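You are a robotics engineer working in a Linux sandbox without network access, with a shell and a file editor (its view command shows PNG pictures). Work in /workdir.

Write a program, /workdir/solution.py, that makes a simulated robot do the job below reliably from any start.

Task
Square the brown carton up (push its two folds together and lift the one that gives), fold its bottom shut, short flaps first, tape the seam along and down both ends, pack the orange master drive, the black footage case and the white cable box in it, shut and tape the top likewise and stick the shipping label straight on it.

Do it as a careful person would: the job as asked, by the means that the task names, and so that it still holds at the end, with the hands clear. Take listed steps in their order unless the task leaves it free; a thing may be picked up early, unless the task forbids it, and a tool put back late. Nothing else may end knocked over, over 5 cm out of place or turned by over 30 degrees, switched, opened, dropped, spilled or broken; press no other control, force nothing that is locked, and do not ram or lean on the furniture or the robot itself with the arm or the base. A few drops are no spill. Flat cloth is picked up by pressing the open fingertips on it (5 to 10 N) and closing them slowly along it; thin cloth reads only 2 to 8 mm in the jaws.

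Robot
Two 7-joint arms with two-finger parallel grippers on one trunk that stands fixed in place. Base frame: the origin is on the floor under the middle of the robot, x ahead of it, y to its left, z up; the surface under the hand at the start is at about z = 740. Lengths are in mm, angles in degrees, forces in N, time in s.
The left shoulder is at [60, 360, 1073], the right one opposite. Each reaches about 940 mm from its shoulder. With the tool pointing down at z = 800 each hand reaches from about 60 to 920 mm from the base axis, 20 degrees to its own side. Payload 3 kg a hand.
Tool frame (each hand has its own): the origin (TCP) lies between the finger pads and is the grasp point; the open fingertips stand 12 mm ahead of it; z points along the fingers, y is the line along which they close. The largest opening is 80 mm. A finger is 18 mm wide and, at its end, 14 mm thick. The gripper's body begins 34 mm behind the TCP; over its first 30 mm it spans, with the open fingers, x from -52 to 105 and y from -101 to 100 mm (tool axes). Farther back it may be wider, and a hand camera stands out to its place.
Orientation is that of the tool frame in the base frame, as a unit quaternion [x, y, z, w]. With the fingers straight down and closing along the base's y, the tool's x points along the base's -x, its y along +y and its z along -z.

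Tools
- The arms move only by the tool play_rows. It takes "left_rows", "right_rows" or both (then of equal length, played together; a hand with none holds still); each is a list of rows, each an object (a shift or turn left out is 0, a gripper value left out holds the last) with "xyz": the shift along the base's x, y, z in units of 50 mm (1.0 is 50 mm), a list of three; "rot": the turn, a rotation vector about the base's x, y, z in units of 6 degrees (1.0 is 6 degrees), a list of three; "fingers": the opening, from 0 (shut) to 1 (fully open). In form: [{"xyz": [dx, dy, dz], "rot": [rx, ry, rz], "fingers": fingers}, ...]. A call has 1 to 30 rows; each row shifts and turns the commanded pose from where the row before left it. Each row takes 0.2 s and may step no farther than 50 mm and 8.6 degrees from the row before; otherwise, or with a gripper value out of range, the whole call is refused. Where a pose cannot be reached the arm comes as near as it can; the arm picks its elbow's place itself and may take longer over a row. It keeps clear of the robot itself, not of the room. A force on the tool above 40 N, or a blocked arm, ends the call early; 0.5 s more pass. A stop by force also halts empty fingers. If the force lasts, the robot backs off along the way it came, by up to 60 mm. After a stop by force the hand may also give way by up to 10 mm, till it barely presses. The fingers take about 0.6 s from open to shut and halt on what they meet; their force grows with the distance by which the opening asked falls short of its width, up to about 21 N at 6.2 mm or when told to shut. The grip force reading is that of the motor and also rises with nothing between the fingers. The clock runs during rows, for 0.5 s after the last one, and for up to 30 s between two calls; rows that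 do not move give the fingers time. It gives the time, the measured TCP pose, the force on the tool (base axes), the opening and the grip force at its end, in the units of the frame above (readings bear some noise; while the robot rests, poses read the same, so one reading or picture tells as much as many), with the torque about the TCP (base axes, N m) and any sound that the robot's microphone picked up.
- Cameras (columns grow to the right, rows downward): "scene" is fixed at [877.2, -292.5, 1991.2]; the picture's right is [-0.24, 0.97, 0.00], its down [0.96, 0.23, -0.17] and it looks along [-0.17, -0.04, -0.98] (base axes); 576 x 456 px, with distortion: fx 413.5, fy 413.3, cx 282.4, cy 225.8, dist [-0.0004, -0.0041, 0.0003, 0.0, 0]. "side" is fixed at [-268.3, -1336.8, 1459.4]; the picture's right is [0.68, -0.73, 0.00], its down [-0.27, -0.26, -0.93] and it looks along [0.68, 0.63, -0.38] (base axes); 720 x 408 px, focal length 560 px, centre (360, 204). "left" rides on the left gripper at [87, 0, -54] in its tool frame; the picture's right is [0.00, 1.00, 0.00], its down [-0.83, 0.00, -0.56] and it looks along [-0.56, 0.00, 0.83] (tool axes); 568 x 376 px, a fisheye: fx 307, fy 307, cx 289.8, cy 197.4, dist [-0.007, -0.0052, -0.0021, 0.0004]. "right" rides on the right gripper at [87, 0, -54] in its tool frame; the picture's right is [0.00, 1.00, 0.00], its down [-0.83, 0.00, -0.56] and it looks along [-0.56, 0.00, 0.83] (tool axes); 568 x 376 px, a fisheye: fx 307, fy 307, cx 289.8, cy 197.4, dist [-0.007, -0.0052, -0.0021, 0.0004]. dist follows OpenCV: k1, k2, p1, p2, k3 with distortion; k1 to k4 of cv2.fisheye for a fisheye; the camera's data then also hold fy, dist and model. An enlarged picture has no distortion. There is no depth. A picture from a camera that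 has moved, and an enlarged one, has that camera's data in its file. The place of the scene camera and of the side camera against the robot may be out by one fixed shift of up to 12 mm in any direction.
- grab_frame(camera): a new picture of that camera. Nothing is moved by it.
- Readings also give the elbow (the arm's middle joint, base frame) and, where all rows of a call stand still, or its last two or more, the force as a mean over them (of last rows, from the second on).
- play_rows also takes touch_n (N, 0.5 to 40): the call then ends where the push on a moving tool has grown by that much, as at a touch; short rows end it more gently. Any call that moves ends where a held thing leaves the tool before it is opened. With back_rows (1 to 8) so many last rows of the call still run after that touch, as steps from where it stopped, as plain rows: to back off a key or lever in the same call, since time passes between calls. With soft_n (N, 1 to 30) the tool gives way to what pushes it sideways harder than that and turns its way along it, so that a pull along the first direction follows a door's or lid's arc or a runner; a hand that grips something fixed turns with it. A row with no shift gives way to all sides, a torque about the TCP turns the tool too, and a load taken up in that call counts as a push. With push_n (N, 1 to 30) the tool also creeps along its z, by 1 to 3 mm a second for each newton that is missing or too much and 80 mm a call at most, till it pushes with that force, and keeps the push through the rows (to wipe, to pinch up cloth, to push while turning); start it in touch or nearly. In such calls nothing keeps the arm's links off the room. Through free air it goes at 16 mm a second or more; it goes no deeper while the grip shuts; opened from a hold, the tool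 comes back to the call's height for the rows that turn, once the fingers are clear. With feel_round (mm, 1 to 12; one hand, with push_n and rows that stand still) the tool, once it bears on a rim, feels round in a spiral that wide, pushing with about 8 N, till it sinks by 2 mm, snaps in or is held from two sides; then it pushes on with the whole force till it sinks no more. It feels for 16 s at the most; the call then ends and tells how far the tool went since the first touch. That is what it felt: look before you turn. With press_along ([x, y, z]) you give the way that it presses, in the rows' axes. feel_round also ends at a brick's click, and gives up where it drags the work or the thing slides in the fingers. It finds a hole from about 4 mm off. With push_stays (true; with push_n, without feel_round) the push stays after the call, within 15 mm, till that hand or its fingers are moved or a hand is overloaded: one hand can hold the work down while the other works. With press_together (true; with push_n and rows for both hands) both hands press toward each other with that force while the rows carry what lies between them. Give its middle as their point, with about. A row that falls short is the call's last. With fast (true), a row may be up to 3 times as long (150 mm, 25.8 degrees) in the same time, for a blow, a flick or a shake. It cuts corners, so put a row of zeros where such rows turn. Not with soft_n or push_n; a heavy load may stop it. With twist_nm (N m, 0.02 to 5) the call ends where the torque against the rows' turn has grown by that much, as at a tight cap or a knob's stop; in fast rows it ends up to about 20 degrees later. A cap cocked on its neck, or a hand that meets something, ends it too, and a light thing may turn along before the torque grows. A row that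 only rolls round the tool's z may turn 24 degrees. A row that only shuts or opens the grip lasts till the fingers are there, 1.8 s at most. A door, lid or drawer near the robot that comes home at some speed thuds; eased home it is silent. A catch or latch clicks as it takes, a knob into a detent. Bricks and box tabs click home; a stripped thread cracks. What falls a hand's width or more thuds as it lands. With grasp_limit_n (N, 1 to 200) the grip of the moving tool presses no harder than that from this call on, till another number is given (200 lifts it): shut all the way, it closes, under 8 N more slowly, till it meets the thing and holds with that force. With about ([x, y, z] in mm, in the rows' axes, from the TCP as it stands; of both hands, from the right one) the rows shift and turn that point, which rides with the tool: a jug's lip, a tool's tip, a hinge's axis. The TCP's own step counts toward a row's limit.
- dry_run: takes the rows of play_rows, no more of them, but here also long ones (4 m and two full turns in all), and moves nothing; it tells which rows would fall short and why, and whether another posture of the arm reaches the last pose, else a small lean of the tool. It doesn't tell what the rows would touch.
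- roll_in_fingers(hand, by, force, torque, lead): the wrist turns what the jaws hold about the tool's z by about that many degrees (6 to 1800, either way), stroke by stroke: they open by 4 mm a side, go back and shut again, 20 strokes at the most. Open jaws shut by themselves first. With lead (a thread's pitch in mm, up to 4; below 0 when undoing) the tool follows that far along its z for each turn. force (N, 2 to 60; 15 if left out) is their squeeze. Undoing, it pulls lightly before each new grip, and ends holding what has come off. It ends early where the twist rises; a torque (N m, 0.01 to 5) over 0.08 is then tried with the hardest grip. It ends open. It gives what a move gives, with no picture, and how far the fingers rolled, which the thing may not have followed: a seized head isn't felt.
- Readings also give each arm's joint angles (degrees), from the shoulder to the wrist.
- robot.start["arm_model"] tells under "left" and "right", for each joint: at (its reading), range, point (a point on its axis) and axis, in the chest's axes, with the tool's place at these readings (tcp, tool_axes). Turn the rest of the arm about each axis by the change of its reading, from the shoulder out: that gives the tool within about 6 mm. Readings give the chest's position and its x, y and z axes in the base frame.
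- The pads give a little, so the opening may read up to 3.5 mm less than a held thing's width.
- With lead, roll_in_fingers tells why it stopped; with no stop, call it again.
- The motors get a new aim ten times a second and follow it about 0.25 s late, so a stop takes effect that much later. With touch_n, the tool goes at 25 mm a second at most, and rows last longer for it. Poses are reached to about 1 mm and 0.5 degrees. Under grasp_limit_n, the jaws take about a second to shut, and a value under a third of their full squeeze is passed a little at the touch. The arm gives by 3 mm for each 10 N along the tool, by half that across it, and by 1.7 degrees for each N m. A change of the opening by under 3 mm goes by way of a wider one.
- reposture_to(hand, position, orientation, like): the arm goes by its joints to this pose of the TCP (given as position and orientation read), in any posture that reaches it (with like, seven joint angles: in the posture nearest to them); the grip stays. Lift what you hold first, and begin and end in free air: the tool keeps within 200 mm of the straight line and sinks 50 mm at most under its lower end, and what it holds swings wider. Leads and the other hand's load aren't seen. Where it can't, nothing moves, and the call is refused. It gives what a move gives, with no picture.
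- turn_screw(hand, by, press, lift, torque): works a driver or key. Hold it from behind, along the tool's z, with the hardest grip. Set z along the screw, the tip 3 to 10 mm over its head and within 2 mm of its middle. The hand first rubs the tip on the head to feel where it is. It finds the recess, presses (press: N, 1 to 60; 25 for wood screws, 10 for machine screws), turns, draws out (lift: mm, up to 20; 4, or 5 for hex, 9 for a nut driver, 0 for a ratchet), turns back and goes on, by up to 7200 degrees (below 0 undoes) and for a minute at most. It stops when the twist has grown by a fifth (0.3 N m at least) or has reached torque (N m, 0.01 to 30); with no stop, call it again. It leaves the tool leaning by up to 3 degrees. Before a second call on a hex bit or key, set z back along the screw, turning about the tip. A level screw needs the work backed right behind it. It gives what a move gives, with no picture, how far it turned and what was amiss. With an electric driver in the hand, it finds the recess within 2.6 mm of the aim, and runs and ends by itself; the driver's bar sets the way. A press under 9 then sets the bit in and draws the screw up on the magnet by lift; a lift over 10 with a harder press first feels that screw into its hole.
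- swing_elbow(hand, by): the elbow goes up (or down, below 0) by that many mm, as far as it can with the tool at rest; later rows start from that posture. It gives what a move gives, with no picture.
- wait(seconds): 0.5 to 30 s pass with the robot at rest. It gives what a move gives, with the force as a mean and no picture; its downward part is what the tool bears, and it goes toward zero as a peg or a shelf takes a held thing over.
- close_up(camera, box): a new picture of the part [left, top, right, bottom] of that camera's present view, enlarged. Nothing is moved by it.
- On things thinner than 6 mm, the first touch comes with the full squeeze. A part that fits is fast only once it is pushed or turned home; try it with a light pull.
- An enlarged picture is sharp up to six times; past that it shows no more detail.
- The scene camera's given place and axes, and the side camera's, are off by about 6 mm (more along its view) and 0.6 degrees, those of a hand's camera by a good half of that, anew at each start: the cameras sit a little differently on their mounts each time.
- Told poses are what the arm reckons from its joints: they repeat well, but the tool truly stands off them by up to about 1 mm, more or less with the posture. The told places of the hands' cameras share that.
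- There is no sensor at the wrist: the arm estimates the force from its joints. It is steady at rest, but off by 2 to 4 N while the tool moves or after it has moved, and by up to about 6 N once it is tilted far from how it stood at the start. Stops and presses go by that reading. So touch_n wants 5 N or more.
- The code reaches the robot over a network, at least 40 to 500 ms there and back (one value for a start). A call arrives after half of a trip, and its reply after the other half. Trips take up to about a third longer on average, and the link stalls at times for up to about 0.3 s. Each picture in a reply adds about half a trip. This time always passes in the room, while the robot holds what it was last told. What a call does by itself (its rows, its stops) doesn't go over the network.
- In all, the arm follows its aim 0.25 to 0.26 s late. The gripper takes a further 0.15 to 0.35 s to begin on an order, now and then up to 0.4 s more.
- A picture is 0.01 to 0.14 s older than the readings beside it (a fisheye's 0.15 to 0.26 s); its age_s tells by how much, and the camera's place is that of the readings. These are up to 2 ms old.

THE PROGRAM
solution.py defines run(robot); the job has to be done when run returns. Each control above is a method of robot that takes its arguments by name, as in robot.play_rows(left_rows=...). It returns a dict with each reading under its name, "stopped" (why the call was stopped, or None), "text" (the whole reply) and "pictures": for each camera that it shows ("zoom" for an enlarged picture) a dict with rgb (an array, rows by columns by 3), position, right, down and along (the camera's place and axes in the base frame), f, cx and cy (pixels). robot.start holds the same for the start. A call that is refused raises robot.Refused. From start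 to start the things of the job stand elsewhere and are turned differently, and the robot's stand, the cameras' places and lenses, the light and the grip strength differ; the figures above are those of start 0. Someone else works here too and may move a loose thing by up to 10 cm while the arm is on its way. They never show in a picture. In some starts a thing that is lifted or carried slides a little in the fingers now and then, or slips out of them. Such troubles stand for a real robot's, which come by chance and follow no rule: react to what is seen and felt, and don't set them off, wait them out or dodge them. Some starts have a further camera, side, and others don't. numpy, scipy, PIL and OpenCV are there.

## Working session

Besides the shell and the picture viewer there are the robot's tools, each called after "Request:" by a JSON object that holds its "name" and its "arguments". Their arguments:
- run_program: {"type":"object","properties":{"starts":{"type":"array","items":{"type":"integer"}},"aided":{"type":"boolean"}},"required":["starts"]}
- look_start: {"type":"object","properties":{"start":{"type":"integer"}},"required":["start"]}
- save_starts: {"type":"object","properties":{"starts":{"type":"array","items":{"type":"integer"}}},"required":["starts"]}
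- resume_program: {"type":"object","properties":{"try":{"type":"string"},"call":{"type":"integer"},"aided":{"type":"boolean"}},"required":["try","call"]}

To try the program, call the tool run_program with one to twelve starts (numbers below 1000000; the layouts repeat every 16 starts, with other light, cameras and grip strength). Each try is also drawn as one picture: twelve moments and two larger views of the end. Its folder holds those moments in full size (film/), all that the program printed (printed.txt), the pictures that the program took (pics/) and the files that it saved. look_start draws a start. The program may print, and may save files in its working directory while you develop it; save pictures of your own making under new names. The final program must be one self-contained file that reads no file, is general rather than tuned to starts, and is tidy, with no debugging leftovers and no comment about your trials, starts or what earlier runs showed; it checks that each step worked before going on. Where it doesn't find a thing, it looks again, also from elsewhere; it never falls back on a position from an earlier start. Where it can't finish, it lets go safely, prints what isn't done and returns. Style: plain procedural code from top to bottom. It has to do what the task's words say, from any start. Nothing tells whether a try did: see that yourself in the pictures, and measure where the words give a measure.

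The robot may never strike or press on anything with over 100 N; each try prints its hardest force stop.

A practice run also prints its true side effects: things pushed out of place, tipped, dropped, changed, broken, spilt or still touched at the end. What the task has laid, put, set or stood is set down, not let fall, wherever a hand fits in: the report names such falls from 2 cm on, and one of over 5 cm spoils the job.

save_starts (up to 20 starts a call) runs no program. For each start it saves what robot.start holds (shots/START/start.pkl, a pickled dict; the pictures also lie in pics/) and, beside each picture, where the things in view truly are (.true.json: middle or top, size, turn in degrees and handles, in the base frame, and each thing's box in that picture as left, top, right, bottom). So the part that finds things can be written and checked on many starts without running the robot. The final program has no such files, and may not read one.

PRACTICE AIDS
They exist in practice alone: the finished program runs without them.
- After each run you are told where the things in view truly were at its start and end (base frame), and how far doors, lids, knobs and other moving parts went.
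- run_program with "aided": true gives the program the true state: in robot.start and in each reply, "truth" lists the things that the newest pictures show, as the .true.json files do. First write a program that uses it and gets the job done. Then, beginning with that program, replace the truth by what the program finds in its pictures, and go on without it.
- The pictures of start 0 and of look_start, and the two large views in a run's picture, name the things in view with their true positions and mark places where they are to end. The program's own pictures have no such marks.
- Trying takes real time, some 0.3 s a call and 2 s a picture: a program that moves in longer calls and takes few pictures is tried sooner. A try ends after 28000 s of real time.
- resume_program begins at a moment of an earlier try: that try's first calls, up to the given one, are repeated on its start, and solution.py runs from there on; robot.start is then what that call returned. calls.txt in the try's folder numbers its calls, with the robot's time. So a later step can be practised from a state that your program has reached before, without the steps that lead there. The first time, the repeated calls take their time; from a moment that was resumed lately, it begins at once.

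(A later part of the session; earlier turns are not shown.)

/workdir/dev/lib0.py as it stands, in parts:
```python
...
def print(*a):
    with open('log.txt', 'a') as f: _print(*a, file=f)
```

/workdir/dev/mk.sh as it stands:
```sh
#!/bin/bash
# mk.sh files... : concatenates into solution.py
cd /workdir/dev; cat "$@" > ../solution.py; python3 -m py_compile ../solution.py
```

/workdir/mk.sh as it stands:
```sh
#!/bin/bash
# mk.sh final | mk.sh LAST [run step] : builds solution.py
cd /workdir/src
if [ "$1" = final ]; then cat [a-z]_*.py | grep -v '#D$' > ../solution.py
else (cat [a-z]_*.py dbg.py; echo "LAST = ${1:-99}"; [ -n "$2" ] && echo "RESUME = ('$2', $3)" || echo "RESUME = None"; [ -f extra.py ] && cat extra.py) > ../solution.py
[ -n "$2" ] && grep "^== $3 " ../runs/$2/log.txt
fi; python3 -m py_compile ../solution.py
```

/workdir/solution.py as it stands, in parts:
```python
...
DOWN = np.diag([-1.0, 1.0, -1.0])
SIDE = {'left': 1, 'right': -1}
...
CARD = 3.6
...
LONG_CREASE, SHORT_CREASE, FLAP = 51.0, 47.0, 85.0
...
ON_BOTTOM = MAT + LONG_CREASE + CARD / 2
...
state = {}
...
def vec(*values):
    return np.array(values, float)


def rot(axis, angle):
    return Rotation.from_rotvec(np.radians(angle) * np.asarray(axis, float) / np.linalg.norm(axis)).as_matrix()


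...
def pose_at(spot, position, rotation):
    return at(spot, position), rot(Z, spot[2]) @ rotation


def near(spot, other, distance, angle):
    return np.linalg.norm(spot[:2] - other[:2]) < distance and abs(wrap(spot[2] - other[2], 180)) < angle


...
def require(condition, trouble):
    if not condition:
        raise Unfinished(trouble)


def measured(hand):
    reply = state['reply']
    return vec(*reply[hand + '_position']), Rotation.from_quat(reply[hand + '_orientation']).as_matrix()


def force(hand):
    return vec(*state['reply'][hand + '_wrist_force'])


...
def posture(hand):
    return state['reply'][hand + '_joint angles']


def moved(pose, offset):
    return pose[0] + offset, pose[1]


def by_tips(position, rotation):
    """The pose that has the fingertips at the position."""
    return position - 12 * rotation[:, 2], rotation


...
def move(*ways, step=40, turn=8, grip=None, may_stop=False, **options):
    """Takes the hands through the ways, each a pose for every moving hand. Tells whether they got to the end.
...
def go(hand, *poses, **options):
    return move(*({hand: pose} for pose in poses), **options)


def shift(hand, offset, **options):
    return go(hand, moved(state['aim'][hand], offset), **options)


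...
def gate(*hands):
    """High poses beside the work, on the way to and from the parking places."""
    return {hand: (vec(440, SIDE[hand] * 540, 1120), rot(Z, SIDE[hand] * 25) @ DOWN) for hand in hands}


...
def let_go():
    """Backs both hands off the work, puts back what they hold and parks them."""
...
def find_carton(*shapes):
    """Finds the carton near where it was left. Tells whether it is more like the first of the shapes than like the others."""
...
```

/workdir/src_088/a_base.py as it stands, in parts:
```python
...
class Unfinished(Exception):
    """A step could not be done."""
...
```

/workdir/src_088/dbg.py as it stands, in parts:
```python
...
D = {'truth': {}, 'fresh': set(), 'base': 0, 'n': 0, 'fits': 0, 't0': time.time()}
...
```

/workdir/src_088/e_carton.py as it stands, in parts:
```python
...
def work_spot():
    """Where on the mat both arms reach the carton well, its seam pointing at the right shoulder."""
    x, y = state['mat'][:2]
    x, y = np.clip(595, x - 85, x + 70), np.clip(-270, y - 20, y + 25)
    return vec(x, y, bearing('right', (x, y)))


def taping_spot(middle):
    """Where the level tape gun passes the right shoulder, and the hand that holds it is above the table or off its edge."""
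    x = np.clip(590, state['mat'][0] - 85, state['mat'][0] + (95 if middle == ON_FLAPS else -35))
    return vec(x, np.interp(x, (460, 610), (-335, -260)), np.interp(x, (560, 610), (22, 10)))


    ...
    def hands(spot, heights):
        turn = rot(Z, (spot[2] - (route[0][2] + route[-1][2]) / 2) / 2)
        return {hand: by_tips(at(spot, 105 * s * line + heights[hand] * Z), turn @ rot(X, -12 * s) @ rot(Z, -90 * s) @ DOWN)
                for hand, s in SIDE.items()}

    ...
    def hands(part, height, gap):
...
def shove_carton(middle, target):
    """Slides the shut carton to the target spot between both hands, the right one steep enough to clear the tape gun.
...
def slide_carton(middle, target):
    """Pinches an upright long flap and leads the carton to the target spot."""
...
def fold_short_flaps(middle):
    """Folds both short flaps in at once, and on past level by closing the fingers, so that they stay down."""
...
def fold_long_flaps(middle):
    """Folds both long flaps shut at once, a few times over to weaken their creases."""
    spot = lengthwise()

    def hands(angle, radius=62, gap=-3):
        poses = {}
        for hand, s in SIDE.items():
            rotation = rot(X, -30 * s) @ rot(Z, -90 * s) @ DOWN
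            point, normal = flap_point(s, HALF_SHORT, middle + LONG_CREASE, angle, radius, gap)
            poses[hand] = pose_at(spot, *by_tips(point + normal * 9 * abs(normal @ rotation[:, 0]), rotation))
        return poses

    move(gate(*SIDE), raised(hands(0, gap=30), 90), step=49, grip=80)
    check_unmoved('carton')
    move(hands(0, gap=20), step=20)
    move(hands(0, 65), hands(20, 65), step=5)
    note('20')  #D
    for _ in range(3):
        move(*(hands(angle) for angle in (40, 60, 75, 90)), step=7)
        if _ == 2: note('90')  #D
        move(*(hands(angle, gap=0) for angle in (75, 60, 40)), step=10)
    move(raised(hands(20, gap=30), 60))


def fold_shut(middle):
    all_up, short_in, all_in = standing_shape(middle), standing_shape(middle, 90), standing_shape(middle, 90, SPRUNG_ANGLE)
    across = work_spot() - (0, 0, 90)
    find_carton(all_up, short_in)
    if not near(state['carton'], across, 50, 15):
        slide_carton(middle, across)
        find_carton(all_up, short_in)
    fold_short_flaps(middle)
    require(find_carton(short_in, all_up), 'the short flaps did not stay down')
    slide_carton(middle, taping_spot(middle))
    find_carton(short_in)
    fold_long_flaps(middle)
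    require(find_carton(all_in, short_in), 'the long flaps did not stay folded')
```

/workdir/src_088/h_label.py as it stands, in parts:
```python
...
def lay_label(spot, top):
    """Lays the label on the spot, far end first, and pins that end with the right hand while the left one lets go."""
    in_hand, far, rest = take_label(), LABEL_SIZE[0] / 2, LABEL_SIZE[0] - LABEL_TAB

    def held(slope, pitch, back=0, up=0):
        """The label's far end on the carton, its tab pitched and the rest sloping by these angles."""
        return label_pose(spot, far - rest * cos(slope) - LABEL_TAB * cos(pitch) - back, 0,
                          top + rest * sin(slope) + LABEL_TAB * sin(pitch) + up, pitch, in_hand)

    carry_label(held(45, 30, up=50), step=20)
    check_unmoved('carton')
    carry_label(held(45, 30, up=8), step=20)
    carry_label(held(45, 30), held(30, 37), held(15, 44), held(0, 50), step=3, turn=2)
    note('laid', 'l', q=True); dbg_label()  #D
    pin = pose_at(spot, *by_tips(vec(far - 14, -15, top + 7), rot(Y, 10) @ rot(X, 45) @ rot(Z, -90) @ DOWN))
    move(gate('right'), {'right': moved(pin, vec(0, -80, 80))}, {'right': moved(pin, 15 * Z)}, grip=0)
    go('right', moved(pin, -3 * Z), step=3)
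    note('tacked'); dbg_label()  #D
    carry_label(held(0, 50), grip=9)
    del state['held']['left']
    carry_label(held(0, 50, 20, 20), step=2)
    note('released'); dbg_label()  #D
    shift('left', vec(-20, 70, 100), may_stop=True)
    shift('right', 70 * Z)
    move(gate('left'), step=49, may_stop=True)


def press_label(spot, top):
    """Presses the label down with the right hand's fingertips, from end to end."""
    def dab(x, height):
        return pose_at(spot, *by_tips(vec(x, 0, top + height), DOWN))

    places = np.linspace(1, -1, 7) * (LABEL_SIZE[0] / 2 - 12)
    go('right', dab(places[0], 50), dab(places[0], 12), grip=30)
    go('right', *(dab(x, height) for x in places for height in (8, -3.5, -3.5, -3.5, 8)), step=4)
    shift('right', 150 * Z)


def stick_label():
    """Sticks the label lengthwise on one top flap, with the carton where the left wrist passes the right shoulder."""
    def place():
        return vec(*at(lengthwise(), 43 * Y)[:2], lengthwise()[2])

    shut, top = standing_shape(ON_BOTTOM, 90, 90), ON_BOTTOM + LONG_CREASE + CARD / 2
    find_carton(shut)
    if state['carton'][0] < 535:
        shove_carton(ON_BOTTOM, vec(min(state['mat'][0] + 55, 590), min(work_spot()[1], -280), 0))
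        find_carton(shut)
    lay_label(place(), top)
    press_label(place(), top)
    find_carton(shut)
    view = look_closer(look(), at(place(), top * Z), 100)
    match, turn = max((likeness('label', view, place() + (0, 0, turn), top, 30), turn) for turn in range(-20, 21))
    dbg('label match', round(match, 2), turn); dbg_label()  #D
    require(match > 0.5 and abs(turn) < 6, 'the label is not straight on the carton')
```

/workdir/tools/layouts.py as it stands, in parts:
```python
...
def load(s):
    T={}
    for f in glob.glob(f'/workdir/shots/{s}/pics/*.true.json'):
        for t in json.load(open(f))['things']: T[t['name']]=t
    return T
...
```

Request:
{"name": "resume_program", "arguments": {"try": "089_start234", "call": 464, "aided": true}}

```text
start 234: the program ran to its end; ended at 1061 s after 15 calls; force stops 0; side effects: none; picture: runs/090_start234/film.png
truly, at the start (base frame, mm): brown carton middle [573.0, -72.0, 746.0], turned -90.0 degrees; orange master drive middle [647.0, 309.0, 755.0], turned -77.0 degrees; brown carton inside top [529.0, -71.0, 832.0], turned -90.0 degrees; black footage case middle [522.0, 105.0, 756.0], turned -113.0 degrees; white cable box middle [448.0, 305.0, 760.0], turned -24.0 degrees; shipping label middle [679.0, 153.0, 819.0], turned -90.0 degrees; brown carton back wall middle [572.0, -242.0, 756.0], turned to 178.0 degrees (shut 90.0, open 0.0); green packing mat middle [588.0, -157.0, 742.0], turned -90.0 degrees; label feeder middle [705.0, 152.0, 781.0], turned -90.0 degrees; brown carton back top flap middle [666.0, -242.0, 756.0], turned to 0.0 degrees (shut 90.0, open 0.0); brown carton left wall middle [573.0, -37.0, 753.0], turned to 2.0 degrees (shut 90.0, open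 0.0); brown carton back bottom flap middle [478.0, -241.0, 756.0], turned to 0.0 degrees (shut 90.0, open 0.0); brown carton right wall middle [572.0, -277.0, 749.0], turned to 2.0 degrees (shut 90.0, open 0.0); brown carton front top flap middle [667.0, -72.0, 746.0], turned to 0.0 degrees (shut 90.0, open 0.0); brown carton left top flap middle [663.0, -37.0, 753.0], turned to 0.0 degrees (shut 90.0, open 0.0); brown carton front bottom flap middle [479.0, -71.0, 746.0], turned to 0.0 degrees (shut 90.0, open 0.0)
truly, at the end (base frame, mm): brown carton middle [587.0, -368.0, 796.0], turned -158.0 degrees; orange master drive middle [558.0, -300.0, 758.0], turned -159.0 degrees; brown carton inside top [555.0, -288.0, 752.0], turned -158.0 degrees; black footage case middle [558.0, -299.0, 781.0], turned -159.0 degrees; white cable box middle [557.0, -301.0, 809.0], turned 21.0 degrees; shipping label middle [537.0, -251.0, 849.0], turned -68.0 degrees; brown carton back top flap middle [533.0, -249.0, 847.0], turned to 90.1 degrees (shut 90.0, open 0.0); brown carton right top flap middle [478.0, -316.0, 843.0], turned to 90.4 degrees (shut 90.0, open 0.0); brown carton back wall middle [517.0, -209.0, 796.0], turned to 92.2 degrees (shut 90.0, open 0.0); brown carton front top flap middle [571.0, -328.0, 847.0], turned to 90.1 degrees (shut 90.0, open 0.0); brown carton right wall middle [439.0, -333.0, 796.0], turned to 87.8 degrees (shut 90.0, open 0.0); brown carton back bottom flap middle [533.0, -249.0, 746.0], turned to 90.0 degrees (shut 90.0, open 0.0); brown carton right bottom flap middle [478.0, -316.0, 750.0], turned to 90.4 degrees (shut 90.0, open 0.0); brown carton left top flap middle [626.0, -261.0, 842.0], turned to 91.3 degrees (shut 90.0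, open 0.0); brown carton front bottom flap middle [571.0, -328.0, 746.0], turned to 90.0 degrees (shut 90.0, open 0.0); brown carton left bottom flap middle [626.0, -261.0, 749.0], turned to 89.7 degrees (shut 90.0, open 0.0)
truly, parts that move: brown carton back wall turns from 90 (shut) to 0 (open) degrees: 178 at the start, 46.3 to 178 on the way, 92.2 at the end; brown carton back top flap turns from 90 (shut) to 0 (open) degrees: 0 at the start, 0 to 90.3 on the way, 90.1 at the end; brown carton left wall turns from 90 (shut) to 0 (open) degrees: 2 at the start, 2 to 133.7 on the way, 87.8 at the end; brown carton back bottom flap turns from 90 (shut) to 0 (open) degrees: 0 at the start, 0 to 90.4 on the way, 90 at the end; brown carton right wall turns from 90 (shut) to 0 (open) degrees: 2 at the start, 2 to 133.8 on the way, 87.8 at the end; brown carton front top flap turns from 90 (shut) to 0 (open) degrees: 0 at the start, -0.4 to 90.3 on the way, 90.1 at the end; brown carton left top flap turns from 90 (shut) to 0 (open) degrees: 0 at the start, 0 to 162.4 on the way, 91.3 at the end; brown carton front bottom flap turns from 90 (shut) to 0 (open) degrees: 0 at the start, -0.1 to 90.4 on the way, 90 at the end
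start [ 578.4 -231.   873.8] [ 1.9 -1.1  1.5] [0.1, 0.17, -0.32] [-27.  21.  40. 130. -23.  37.   8.] 30
[ 440.  537. 1119.] [14.2, 327.0, 1395.1]
45 None [ 578.4 -231.6  861.3] [-1.9 -1.5  9.6] [0.13, 0.2, -0.18] [-26.  22.  39. 130. -25.  35.  10.] 30
   up None [ 578.2 -231.7  868.6] [ 1.1 -0.8 -0.5] [0.08, 0.16, -0.31] [-27.  21.  39. 130. -24.  35.   9.] 30
30 None [ 564.8 -237.4  861.5] [ 0.1  0.1 11.1] [0.02, 0.48, 0.02] [-27.  20.  39. 133. -24.  33.   9.] 30
   up None [ 564.6 -237.5  869.3] [ 0.2 -0.2 -0.2] [0.01, 0.2, -0.17] [-28.  19.  40. 133. -22.  34.   8.] 30
15 None [ 550.6 -243.1  861.4] [-3.2 -1.2 13. ] [0.11, 0.4, -0.13] [-28.  18.  40. 136. -22.  32.   7.] 30
   up None [ 550.7 -243.2  868.8] [ 2.8 -2.  -1.3] [0.24, 0.29, -0.19] [-31.  17.  43. 136. -22.  33.   8.] 30
0 None [ 536.9 -248.8  861.4] [-2.3 -2.4 10.7] [0.22, 0.37, 0.0] [-32.  16.  42. 139. -22.  30.   7.] 30
   up None [ 536.7 -248.4  869.5] [3.4 0.9 0.4] [-0.01, 0.4, -0.16] [-32.  15.  44. 139. -20.  31.   6.] 30
-15 None [ 522.9 -254.2  861.4] [-0.8 -0.9 13.9] [0.01, 0.63, -0.04] [-33.  14.  43. 142. -20.  29.   5.] 30
   up None [ 522.9 -253.5  869.2] [1.4 0.4 0.5] [-0.12, 0.23, -0.26] [-34.  12.  44. 142. -18.  30.   4.] 30
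-30 None [ 508.6 -260.   861.4] [-3.7 -2.3 11.3] [0.1, 0.16, -0.09] [-34.  12.  44. 145. -18.  28.   3.] 30
   up None [ 508.8 -260.1  869.3] [ 0.7 -1.2  0.2] [0.04, 0.07, -0.26] [-35.  10.  46. 145. -15.  28.   2.] 30
-45 None [ 494.8 -265.6  861.4] [-3.2 -0.9 14. ] [0.08, 0.29, -0.07] [-36.   9.  45. 148. -15.  26.   1.] 30
   up None [ 494.9 -265.4  869. ] [2.4 0.4 0.1] [-0.07, 0.3, -0.14] [-36.   7.  47. 148. -12.  27.  -1.] 30
```

```bash
cd /workdir && cp dev/final_088.py solution.py && cat >> solution.py <<'E'

def run(robot):
    state.update(robot=robot, reply=robot.start, heard='', views={}, held={})
    state['aim'] = {hand: measured(hand) for hand in SIDE}
    p, R = measured('right')
    yaw = np.degrees(np.arctan2(-R[0, 1], R[1, 1]))
    top = ON_BOTTOM + LONG_CREASE + CARD / 2
    spot = vec(*(p - rot(Z, yaw) @ (45, 0, 0))[:2], yaw)
    def dab(x, height):
        return pose_at(spot, *by_tips(vec(x, 0, top + height), DOWN))
    def say(t):
        print(t, np.round(measured('right')[0], 1), force('right'), np.round(posture('right')))
    places = np.linspace(1, -1, 7) * 45
    for k in range(6):
        go('right', dab(45, 12))
        go('right', *(dab(x, height) for x in places for height in (8, -3.5, -3.5, -3.5, 8)), step=4, may_stop=True)
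        say(f"{k} {state['reply']['stopped']}")
        shift('right', 15 * Z)
E
```

```text
(no output)
```

Request:
{"name": "resume_program", "arguments": {"try": "089_start234", "call": 464, "aided": true}}

```text
start 234: the program ran to its end; ended at 1157 s after 30 calls; force stops 0; side effects: none; picture: runs/091_start234/film.png
truly, at the start (base frame, mm): brown carton middle [573.0, -72.0, 746.0], turned -90.0 degrees; orange master drive middle [647.0, 309.0, 755.0], turned -77.0 degrees; brown carton inside top [529.0, -71.0, 832.0], turned -90.0 degrees; black footage case middle [522.0, 105.0, 756.0], turned -113.0 degrees; white cable box middle [448.0, 305.0, 760.0], turned -24.0 degrees; shipping label middle [679.0, 153.0, 819.0], turned -90.0 degrees; brown carton back wall middle [572.0, -242.0, 756.0], turned to 178.0 degrees (shut 90.0, open 0.0); green packing mat middle [588.0, -157.0, 742.0], turned -90.0 degrees; label feeder middle [705.0, 152.0, 781.0], turned -90.0 degrees; brown carton back top flap middle [666.0, -242.0, 756.0], turned to 0.0 degrees (shut 90.0, open 0.0); brown carton left wall middle [573.0, -37.0, 753.0], turned to 2.0 degrees (shut 90.0, open 0.0); brown carton back bottom flap middle [478.0, -241.0, 756.0], turned to 0.0 degrees (shut 90.0, open 0.0); brown carton right wall middle [572.0, -277.0, 749.0], turned to 2.0 degrees (shut 90.0, open 0.0); brown carton front top flap middle [667.0, -72.0, 746.0], turned to 0.0 degrees (shut 90.0, open 0.0); brown carton left top flap middle [663.0, -37.0, 753.0], turned to 0.0 degrees (shut 90.0, open 0.0); brown carton front bottom flap middle [479.0, -71.0, 746.0], turned to 0.0 degrees (shut 90.0, open 0.0)
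truly, at the end (base frame, mm): brown carton middle [589.0, -368.0, 796.0], turned -159.0 degrees; shipping label middle [540.0, -250.0, 849.0], turned -68.0 degrees; brown carton back top flap middle [536.0, -249.0, 847.0], turned to 90.2 degrees (shut 90.0, open 0.0); brown carton right top flap middle [481.0, -315.0, 843.0], turned to 90.4 degrees (shut 90.0, open 0.0); brown carton front top flap middle [574.0, -327.0, 847.0], turned to 90.0 degrees (shut 90.0, open 0.0); brown carton back wall middle [520.0, -208.0, 796.0], turned to 92.2 degrees (shut 90.0, open 0.0); brown carton right wall middle [441.0, -332.0, 796.0], turned to 87.8 degrees (shut 90.0, open 0.0); brown carton left top flap middle [629.0, -261.0, 842.0], turned to 91.2 degrees (shut 90.0, open 0.0); brown carton back bottom flap middle [536.0, -248.0, 746.0], turned to 90.0 degrees (shut 90.0, open 0.0); brown carton front bottom flap middle [574.0, -327.0, 746.0], turned to 90.0 degrees (shut 90.0, open 0.0); brown carton left wall middle [668.0, -243.0, 796.0], turned to 87.8 degrees (shut 90.0, open 0.0); green packing mat middle [588.0, -157.0, 742.0], turned -90.0 degrees; red tape gun middle [592.0, -506.0, 773.0], turned 10.0 degrees
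truly, parts that move: brown carton back wall turns from 90 (shut) to 0 (open) degrees: 178 at the start, 92.2 to 178 on the way, 92.2 at the end; brown carton back top flap turns from 90 (shut) to 0 (open) degrees: 0 at the start, 0 to 90.2 on the way, 90.2 at the end; brown carton left wall turns from 90 (shut) to 0 (open) degrees: 2 at the start, 2 to 87.8 on the way, 87.8 at the end; brown carton back bottom flap turns from 90 (shut) to 0 (open) degrees: 0 at the start, 0 to 90 on the way, 90 at the end; brown carton right wall turns from 90 (shut) to 0 (open) degrees: 2 at the start, 2 to 87.8 on the way, 87.8 at the end; brown carton front top flap turns from 90 (shut) to 0 (open) degrees: 0 at the start, 0 to 90.2 on the way, 90 at the end; brown carton left top flap turns from 90 (shut) to 0 (open) degrees: 0 at the start, 0 to 91.3 on the way, 91.2 at the end; brown carton front bottom flap turns from 90 (shut) to 0 (open) degrees: 0 at the start, 0 to 90 on the way, 90 at the end
0 None [ 494.9 -265.3  869.4] [ 0.5 -1.7  0.4] [-36.   7.  46. 148. -11.  27.  -1.]
1 None [ 494.4 -265.9  868.8] [ 0.7 -0.7 -1.4] [-39.   8.  49. 148. -13.  27.  -0.]
2 None [ 494.2 -266.1  868.7] [ 1.2 -0.4 -0.5] [-41.   8.  51. 148. -14.  27.   0.]
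3 None [ 494.  -266.6  868.7] [ 1.4 -1.6  0.2] [-43.   8.  53. 148. -14.  27.   1.]
4 None [ 493.5 -266.3  868.2] [ 1.1  0.6 -1. ] [-44.   8.  54. 148. -15.  27.   1.]
5 None [ 493.7 -266.7  868.5] [ 0.7 -1.3  1.1] [-46.   9.  55. 148. -16.  27.   2.]
```

```bash
cd /workdir && python3 - <<'E'
p='src/h_label.py'; s=open(p).read()
def rep(a,b):
    global s
    assert s.count(a)==1,a
    s=s.replace(a,b)
rep("    go('right', moved(pin, -3 * Z), step=3)\n","    go('right', moved(pin, -3 * Z), step=3, may_stop=True)\n")
rep("    del state['held']['left']\n","    del state['held']['left']\n    state['begun'].add('release')\n")
rep("""    go('right', *(dab(x, height) for x in places for height in (8, -3.5, -3.5, -3.5, 8)), step=4)
""","""    for x in places:
        go('right', *(dab(x, height) for height in (8, 4, 1.5, -1, -3.5, -3.5)), step=4.5, may_stop=True)
        go('right', dab(x, 8), step=4)
""")
rep("""    if state['carton'][0] < 535:
        shove_carton(ON_BOTTOM, vec(min(state['mat'][0] + 55, 590), min(work_spot()[1], -280), 0))
        find_carton(shut)
    lay_label(place(), top)
""","""    if 'release' in state['begun']:
        move(gate('right'), step=49)
    else:
        if state['carton'][0] < 535:
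            shove_carton(ON_BOTTOM, vec(min(state['mat'][0] + 55, 590), min(work_spot()[1], -280), 0))
            find_carton(shut)
        lay_label(place(), top)
""")
open(p,'w').write(s)
p='src/e_carton.py'; s=open(p).read()
rep("""    move(hands(0, 65), hands(20, 65), step=5)
""","""    move(hands(0, 65), hands(20, 65), step=5)
    state['begun'].add('long flaps')
""")
rep("""    find_carton(all_up, short_in)
    if not near(state['carton'], across, 50, 15):
        slide_carton(middle, across)
        find_carton(all_up, short_in)
    fold_short_flaps(middle)
    require(find_carton(short_in, all_up), 'the short flaps did not stay down')
    slide_carton(middle, taping_spot(middle))
    find_carton(short_in)
""","""    if 'long flaps' in state['begun']:
        find_carton(all_in, short_in)
    else:
        find_carton(all_up, short_in)
        if not near(state['carton'], across, 50, 15):
            slide_carton(middle, across)
            find_carton(all_up, short_in)
        fold_short_flaps(middle)
        require(find_carton(short_in, all_up), 'the short flaps did not stay down')
        slide_carton(middle, taping_spot(middle))
        find_carton(short_in)
""")
open(p,'w').write(s)
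E
./mk.sh final && cat >> solution.py <<'E'

def run(robot):
    import pickle
    saved, n = pickle.load(open('/workdir/runs/082_start186/state11.pkl', 'rb'))
    state.update(saved)
    state.update(robot=robot, reply=robot.start, heard='', views={}, held={}, correction=np.zeros(6), overview='scene', begun={'release'}, doubted={})
    state['aim'] = {hand: measured(hand) for hand in SIDE}
    let_go()
    stick_label()
    print('ok', state['carton'])
E
```

```text
(no output)
```

Request:
{"name": "resume_program", "arguments": {"try": "089_start234", "call": 464}}

```text
start 234: the program ran to its end; ended at 1092 s after 31 calls; force stops 0; side effects: none; picture: runs/092_start234/film.png
truly, at the start (base frame, mm): brown carton middle [573.0, -72.0, 746.0], turned -90.0 degrees; orange master drive middle [647.0, 309.0, 755.0], turned -77.0 degrees; brown carton inside top [529.0, -71.0, 832.0], turned -90.0 degrees; black footage case middle [522.0, 105.0, 756.0], turned -113.0 degrees; white cable box middle [448.0, 305.0, 760.0], turned -24.0 degrees; shipping label middle [679.0, 153.0, 819.0], turned -90.0 degrees; brown carton back wall middle [572.0, -242.0, 756.0], turned to 178.0 degrees (shut 90.0, open 0.0); green packing mat middle [588.0, -157.0, 742.0], turned -90.0 degrees; label feeder middle [705.0, 152.0, 781.0], turned -90.0 degrees; brown carton back top flap middle [666.0, -242.0, 756.0], turned to 0.0 degrees (shut 90.0, open 0.0); brown carton left wall middle [573.0, -37.0, 753.0], turned to 2.0 degrees (shut 90.0, open 0.0); brown carton back bottom flap middle [478.0, -241.0, 756.0], turned to 0.0 degrees (shut 90.0, open 0.0); brown carton right wall middle [572.0, -277.0, 749.0], turned to 2.0 degrees (shut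 90.0, open 0.0); brown carton front top flap middle [667.0, -72.0, 746.0], turned to 0.0 degrees (shut 90.0, open 0.0); brown carton left top flap middle [663.0, -37.0, 753.0], turned to 0.0 degrees (shut 90.0, open 0.0); brown carton front bottom flap middle [479.0, -71.0, 746.0], turned to 0.0 degrees (shut 90.0, open 0.0)
truly, at the end (base frame, mm): brown carton middle [587.0, -368.0, 796.0], turned -158.0 degrees; orange master drive middle [557.0, -300.0, 758.0], turned -159.0 degrees; shipping label middle [536.0, -251.0, 849.0], turned -68.0 degrees
truly, parts that move: brown carton back wall turns from 90 (shut) to 0 (open) degrees: 178 at the start, 92.2 to 178 on the way, 92.2 at the end; brown carton back top flap turns from 90 (shut) to 0 (open) degrees: 0 at the start, 0 to 90.1 on the way, 90.1 at the end; brown carton left wall turns from 90 (shut) to 0 (open) degrees: 2 at the start, 2 to 87.8 on the way, 87.8 at the end; brown carton back bottom flap turns from 90 (shut) to 0 (open) degrees: 0 at the start, 0 to 90 on the way, 90 at the end; brown carton right wall turns from 90 (shut) to 0 (open) degrees: 2 at the start, 2 to 87.8 on the way, 87.8 at the end; brown carton front top flap turns from 90 (shut) to 0 (open) degrees: 0 at the start, 0 to 90.2 on the way, 90.1 at the end; brown carton left top flap turns from 90 (shut) to 0 (open) degrees: 0 at the start, 0 to 91.3 on the way, 91.3 at the end; brown carton front bottom flap turns from 90 (shut) to 0 (open) degrees: 0 at the start, 0 to 90 on the way, 90 at the end
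ok [ 565.44037489 -283.09325349   21.93874199]
```

```bash
cd /workdir && grep -H "^== 3 " runs/087_*/log.txt | cut -c1-100; cat > src/extra.py <<'E'
_note = note
def note(tag, *a, **k):
    _note(tag, *a, **k)
    if tag == '90' and not D.get('hit'):
        D['hit'] = True
        raise Unfinished('injected')
E
./mk.sh 3 087_start208 3
```

```text
runs/087_start180/log.txt:== 3 fold the bottom shut [call 65] t=150.5 real=160
runs/087_start195/log.txt:== 3 fold the bottom shut [call 101] t=220.0 real=237
runs/087_start203/log.txt:== 3 fold the bottom shut [call 70] t=157.3 real=170
runs/087_start204/log.txt:== 3 fold the bottom shut [call 66] t=152.6 real=161
runs/087_start205/log.txt:== 3 fold the bottom shut [call 104] t=222.3 real=239
runs/087_start206/log.txt:== 3 fold the bottom shut [call 66] t=163.8 real=176
runs/087_start207/log.txt:== 3 fold the bottom shut [call 66] t=171.3 real=169
runs/087_start208/log.txt:== 3 fold the bottom shut [call 66] t=165.7 real=155
runs/087_start209/log.txt:== 3 fold the bottom shut [call 102] t=221.9 real=236
runs/087_start210/log.txt:== 3 fold the bottom shut [call 66] t=156.2 real=153
== 3 fold the bottom shut [call 66] t=165.7 real=155
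```

Request:
{"name": "resume_program", "arguments": {"try": "087_start208", "call": 66, "aided": true}}

```text
start 208: the program ran to its end; ended at 327 s after 66 calls; force stops 0; side effects: none; picture: runs/093_start208/film.png
truly, at the start (base frame, mm): brown carton middle [622.0, -117.0, 746.0], turned -90.0 degrees; orange master drive middle [541.0, 68.0, 755.0], turned -88.0 degrees; brown carton inside top [577.0, -117.0, 832.0], turned -90.0 degrees; black footage case middle [659.0, 233.0, 756.0], turned -94.0 degrees; white cable box middle [515.0, 262.0, 760.0], turned 152.0 degrees; shipping label middle [726.0, 109.0, 819.0], turned -90.0 degrees; green packing mat middle [637.0, -202.0, 742.0], turned -90.0 degrees; brown carton back wall middle [622.0, -287.0, 756.0], turned to 178.0 degrees (shut 90.0, open 0.0); brown carton back bottom flap middle [528.0, -287.0, 756.0], turned to 0.0 degrees (shut 90.0, open 0.0); brown carton left wall middle [622.0, -82.0, 753.0], turned to 2.0 degrees (shut 90.0, open 0.0); brown carton front bottom flap middle [528.0, -117.0, 746.0], turned to 0.0 degrees (shut 90.0, open 0.0); brown carton right wall middle [622.0, -322.0, 749.0], turned to 2.0 degrees (shut 90.0, open 0.0); brown carton back top flap middle [716.0, -286.0, 756.0], turned to 0.0 degrees (shut 90.0, open 0.0); brown carton left bottom flap middle [532.0, -82.0, 753.0], turned to 0.0 degrees (shut 90.0, open 0.0); brown carton front top flap middle [715.0, -116.0, 746.0], turned to 0.0 degrees (shut 90.0, open 0.0); brown carton right bottom flap middle [532.0, -322.0, 749.0], turned to -0.0 degrees (shut 90.0, open 0.0)
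truly, at the end (base frame, mm): brown carton middle [608.0, -362.0, 880.0], turned 14.0 degrees; orange master drive middle [541.0, 68.0, 755.0], turned -88.0 degrees; brown carton inside top [587.0, -277.0, 925.0], turned 14.0 degrees; black footage case middle [659.0, 233.0, 756.0], turned -94.0 degrees; white cable box middle [515.0, 262.0, 760.0], turned 152.0 degrees; shipping label middle [726.0, 109.0, 819.0], turned -90.0 degrees
truly, parts that move: brown carton back wall turns from 90 (shut) to 0 (open) degrees: 178 at the start, 47.8 to 178 on the way, 92.3 at the end; brown carton back bottom flap turns from 90 (shut) to 0 (open) degrees: 0 at the start, 0 to 90.3 on the way, 53.1 at the end; brown carton left wall turns from 90 (shut) to 0 (open) degrees: 2 at the start, 2 to 132.2 on the way, 87.7 at the end; brown carton front bottom flap turns from 90 (shut) to 0 (open) degrees: 0 at the start, -0.2 to 90.3 on the way, 52.2 at the end; brown carton right wall turns from 90 (shut) to 0 (open) degrees: 2 at the start, 2 to 132.2 on the way, 87.7 at the end; brown carton back top flap turns from 90 (shut) to 0 (open) degrees: 0 at the start, 0 to 1.5 on the way, 1.5 at the end; brown carton left bottom flap turns from 90 (shut) to 0 (open) degrees: 0 at the start, 0 to 161.9 on the way, 91.6 at the end; brown carton front top flap turns from 90 (shut) to 0 (open) degrees: 0 at the start, 0 to 1.3 on the way, 0.3 at the end
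An attempt to fold the bottom shut failed: injected
Done: the carton is packed, taped and labelled.
```

```bash
cd /workdir && cut -c1-200 runs/093_start208/log.txt
```

```text
== 3 fold the bottom shut [call 66] t=165.7 real=121
[67] carton 596.4,-221.8,-76.1,-0.6 c0.32,0.25 yaw -75.0 
[73] bent |l 594,-99,901 F1,-1,-0 o16 |r 653,-330,900 F-0,2,-0 o16 lb162 rb161 rw89 
[77] bent |l 594,-99,901 F1,-2,1 o16 |r 653,-330,900 F1,3,0 o15 lb162 rb164 rw88 
[85] carton 596.3,-220.7,-75.0,1.3 c0.32,0.21 yaw -74.0 
[89] pinched |r 512,-243,997 F-1,1,-1 o3 lb92 rb92 rw88 
[90] slid |r 611,-355,998 F-1,2,0 o3 lb92 rb92 rw88 
[96] carton 591.0,-272.9,14.3,2.5 c0.29 yaw 14.0 
[100] 20 |l 574,-198,1003 d1,2,-1 F-2,8,0 |r 610,-348,1005 d1,-2,0 F3,-8,1 bb21 fb22 lb92 rb92 rw88 
[105] 90 |l 584,-245,948 d-0,-0,2 F0,5,5 |r 599,-302,948 F2,-4,5 bb90 fb90 lb92 rb91 rw88 
RETRY [105] Unfinished('injected') note:1882 < fold_long_flaps:1130 < fold_shut:1149 < succeeds:1746
[105] then |l 584,-245,948 d-0,-0,2 F0,5,5 q22,47,33,84,-14,28,-24 |r 599,-302,948 F2,-4,5 q-23,14,22,121,28,57,-123 bb90 fb90 lb92 rb91 rw88 
[115] carton 591.1,-278.5,13.9,2.6 c0.27,0.09 yaw 14.0 
[119] 20 |l 573,-206,1005 F-0,2,-1 |r 610,-352,1004 F1,0,1 bb53 fb51 lb92 rb91 rw88 
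[124] 90 |l 584,-250,948 d-0,0,2 F-2,4,5 |r 598,-308,948 d-0,-2,1 F1,-3,6 bb90 fb90 lb92 rb91 rw88 
[132] carton 591.0,-278.2,13.7,2.4 c0.25,0.17 yaw 14.0 
== 4 tape the bottom [call 132] t=325.7 real=268
```

```bash
cd /workdir && rm src/extra.py && ./mk.sh final && python3 tools/unused.py; awk 'length>130' solution.py | wc -l; grep -c "truth\|dbg\|#D\|open(\|pickle" solution.py; rm -rf src_094; cp -r src src_094; cp solution.py dev/final_094.py; diff dev/final_088.py solution.py; grep -n "^ *# " solution.py | grep -v -- "-----"
```

```text
undefined set()
0
0
1100a1101
>     state['begun'].add('long flaps')
1110,1112c1111,1113
<     find_carton(all_up, short_in)
<     if not near(state['carton'], across, 50, 15):
<         slide_carton(middle, across)
---
>     if 'long flaps' in state['begun']:
>         find_carton(all_in, short_in)
>     else:
1114,1117c1115,1121
<     fold_short_flaps(middle)
<     require(find_carton(short_in, all_up), 'the short flaps did not stay down')
<     slide_carton(middle, taping_spot(middle))
<     find_carton(short_in)
---
>         if not near(state['carton'], across, 50, 15):
>             slide_carton(middle, across)
>             find_carton(all_up, short_in)
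>         fold_short_flaps(middle)
>         require(find_carton(short_in, all_up), 'the short flaps did not stay down')
>         slide_carton(middle, taping_spot(middle))
>         find_carton(short_in)
1609c1613
<     go('right', moved(pin, -3 * Z), step=3)
---
>     go('right', moved(pin, -3 * Z), step=3, may_stop=True)
1611a1616
>     state['begun'].add('release')
1625c1630,1632
<     go('right', *(dab(x, height) for x in places for height in (8, -3.5, -3.5, -3.5, 8)), step=4)
---
>     for x in places:
>         go('right', *(dab(x, height) for height in (8, 4, 1.5, -1, -3.5, -3.5)), step=4.5, may_stop=True)
>         go('right', dab(x, 8), step=4)
1636,1639c1643,1649
<     if state['carton'][0] < 535:
<         shove_carton(ON_BOTTOM, vec(min(state['mat'][0] + 55, 590), min(work_spot()[1], -280), 0))
<         find_carton(shut)
<     lay_label(place(), top)
---
>     if 'release' in state['begun']:
>         move(gate('right'), step=49)
>     else:
>         if state['carton'][0] < 535:
>             shove_carton(ON_BOTTOM, vec(min(state['mat'][0] + 55, 590), min(work_spot()[1], -280), 0))
>             find_carton(shut)
>         lay_label(place(), top)
24:# The carton: card thickness, half its inside, half its walls' height (to the long and the short flaps' creases).
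31:# Height of the walls' middle as the carton lies on a long wall or a short one, or stands on flaps or on its bottom.
46:# Parts of the tape gun, seen from a point on its handle: x toward the roller, y toward the roll.
49:# The ways that it can lie: how far it is rolled about its handle, and how steeply it then rises toward the roller.
966:        # A carton that is turned to the left needs a flatter left hand, or the forearm cannot twist far enough.
1293:    # Press the roller on the far end until the tape is heard to run, then go up that end and halfway along the seam.
1307:    # The left hand makes way. The hand's height on the rest of the seam tells how far the roller stands out of the jaws.
1314:    # Round the corner and down the near end; once more and harder if no tape ran.
1331:    # Tip the gun until its blade cuts the tape.
```

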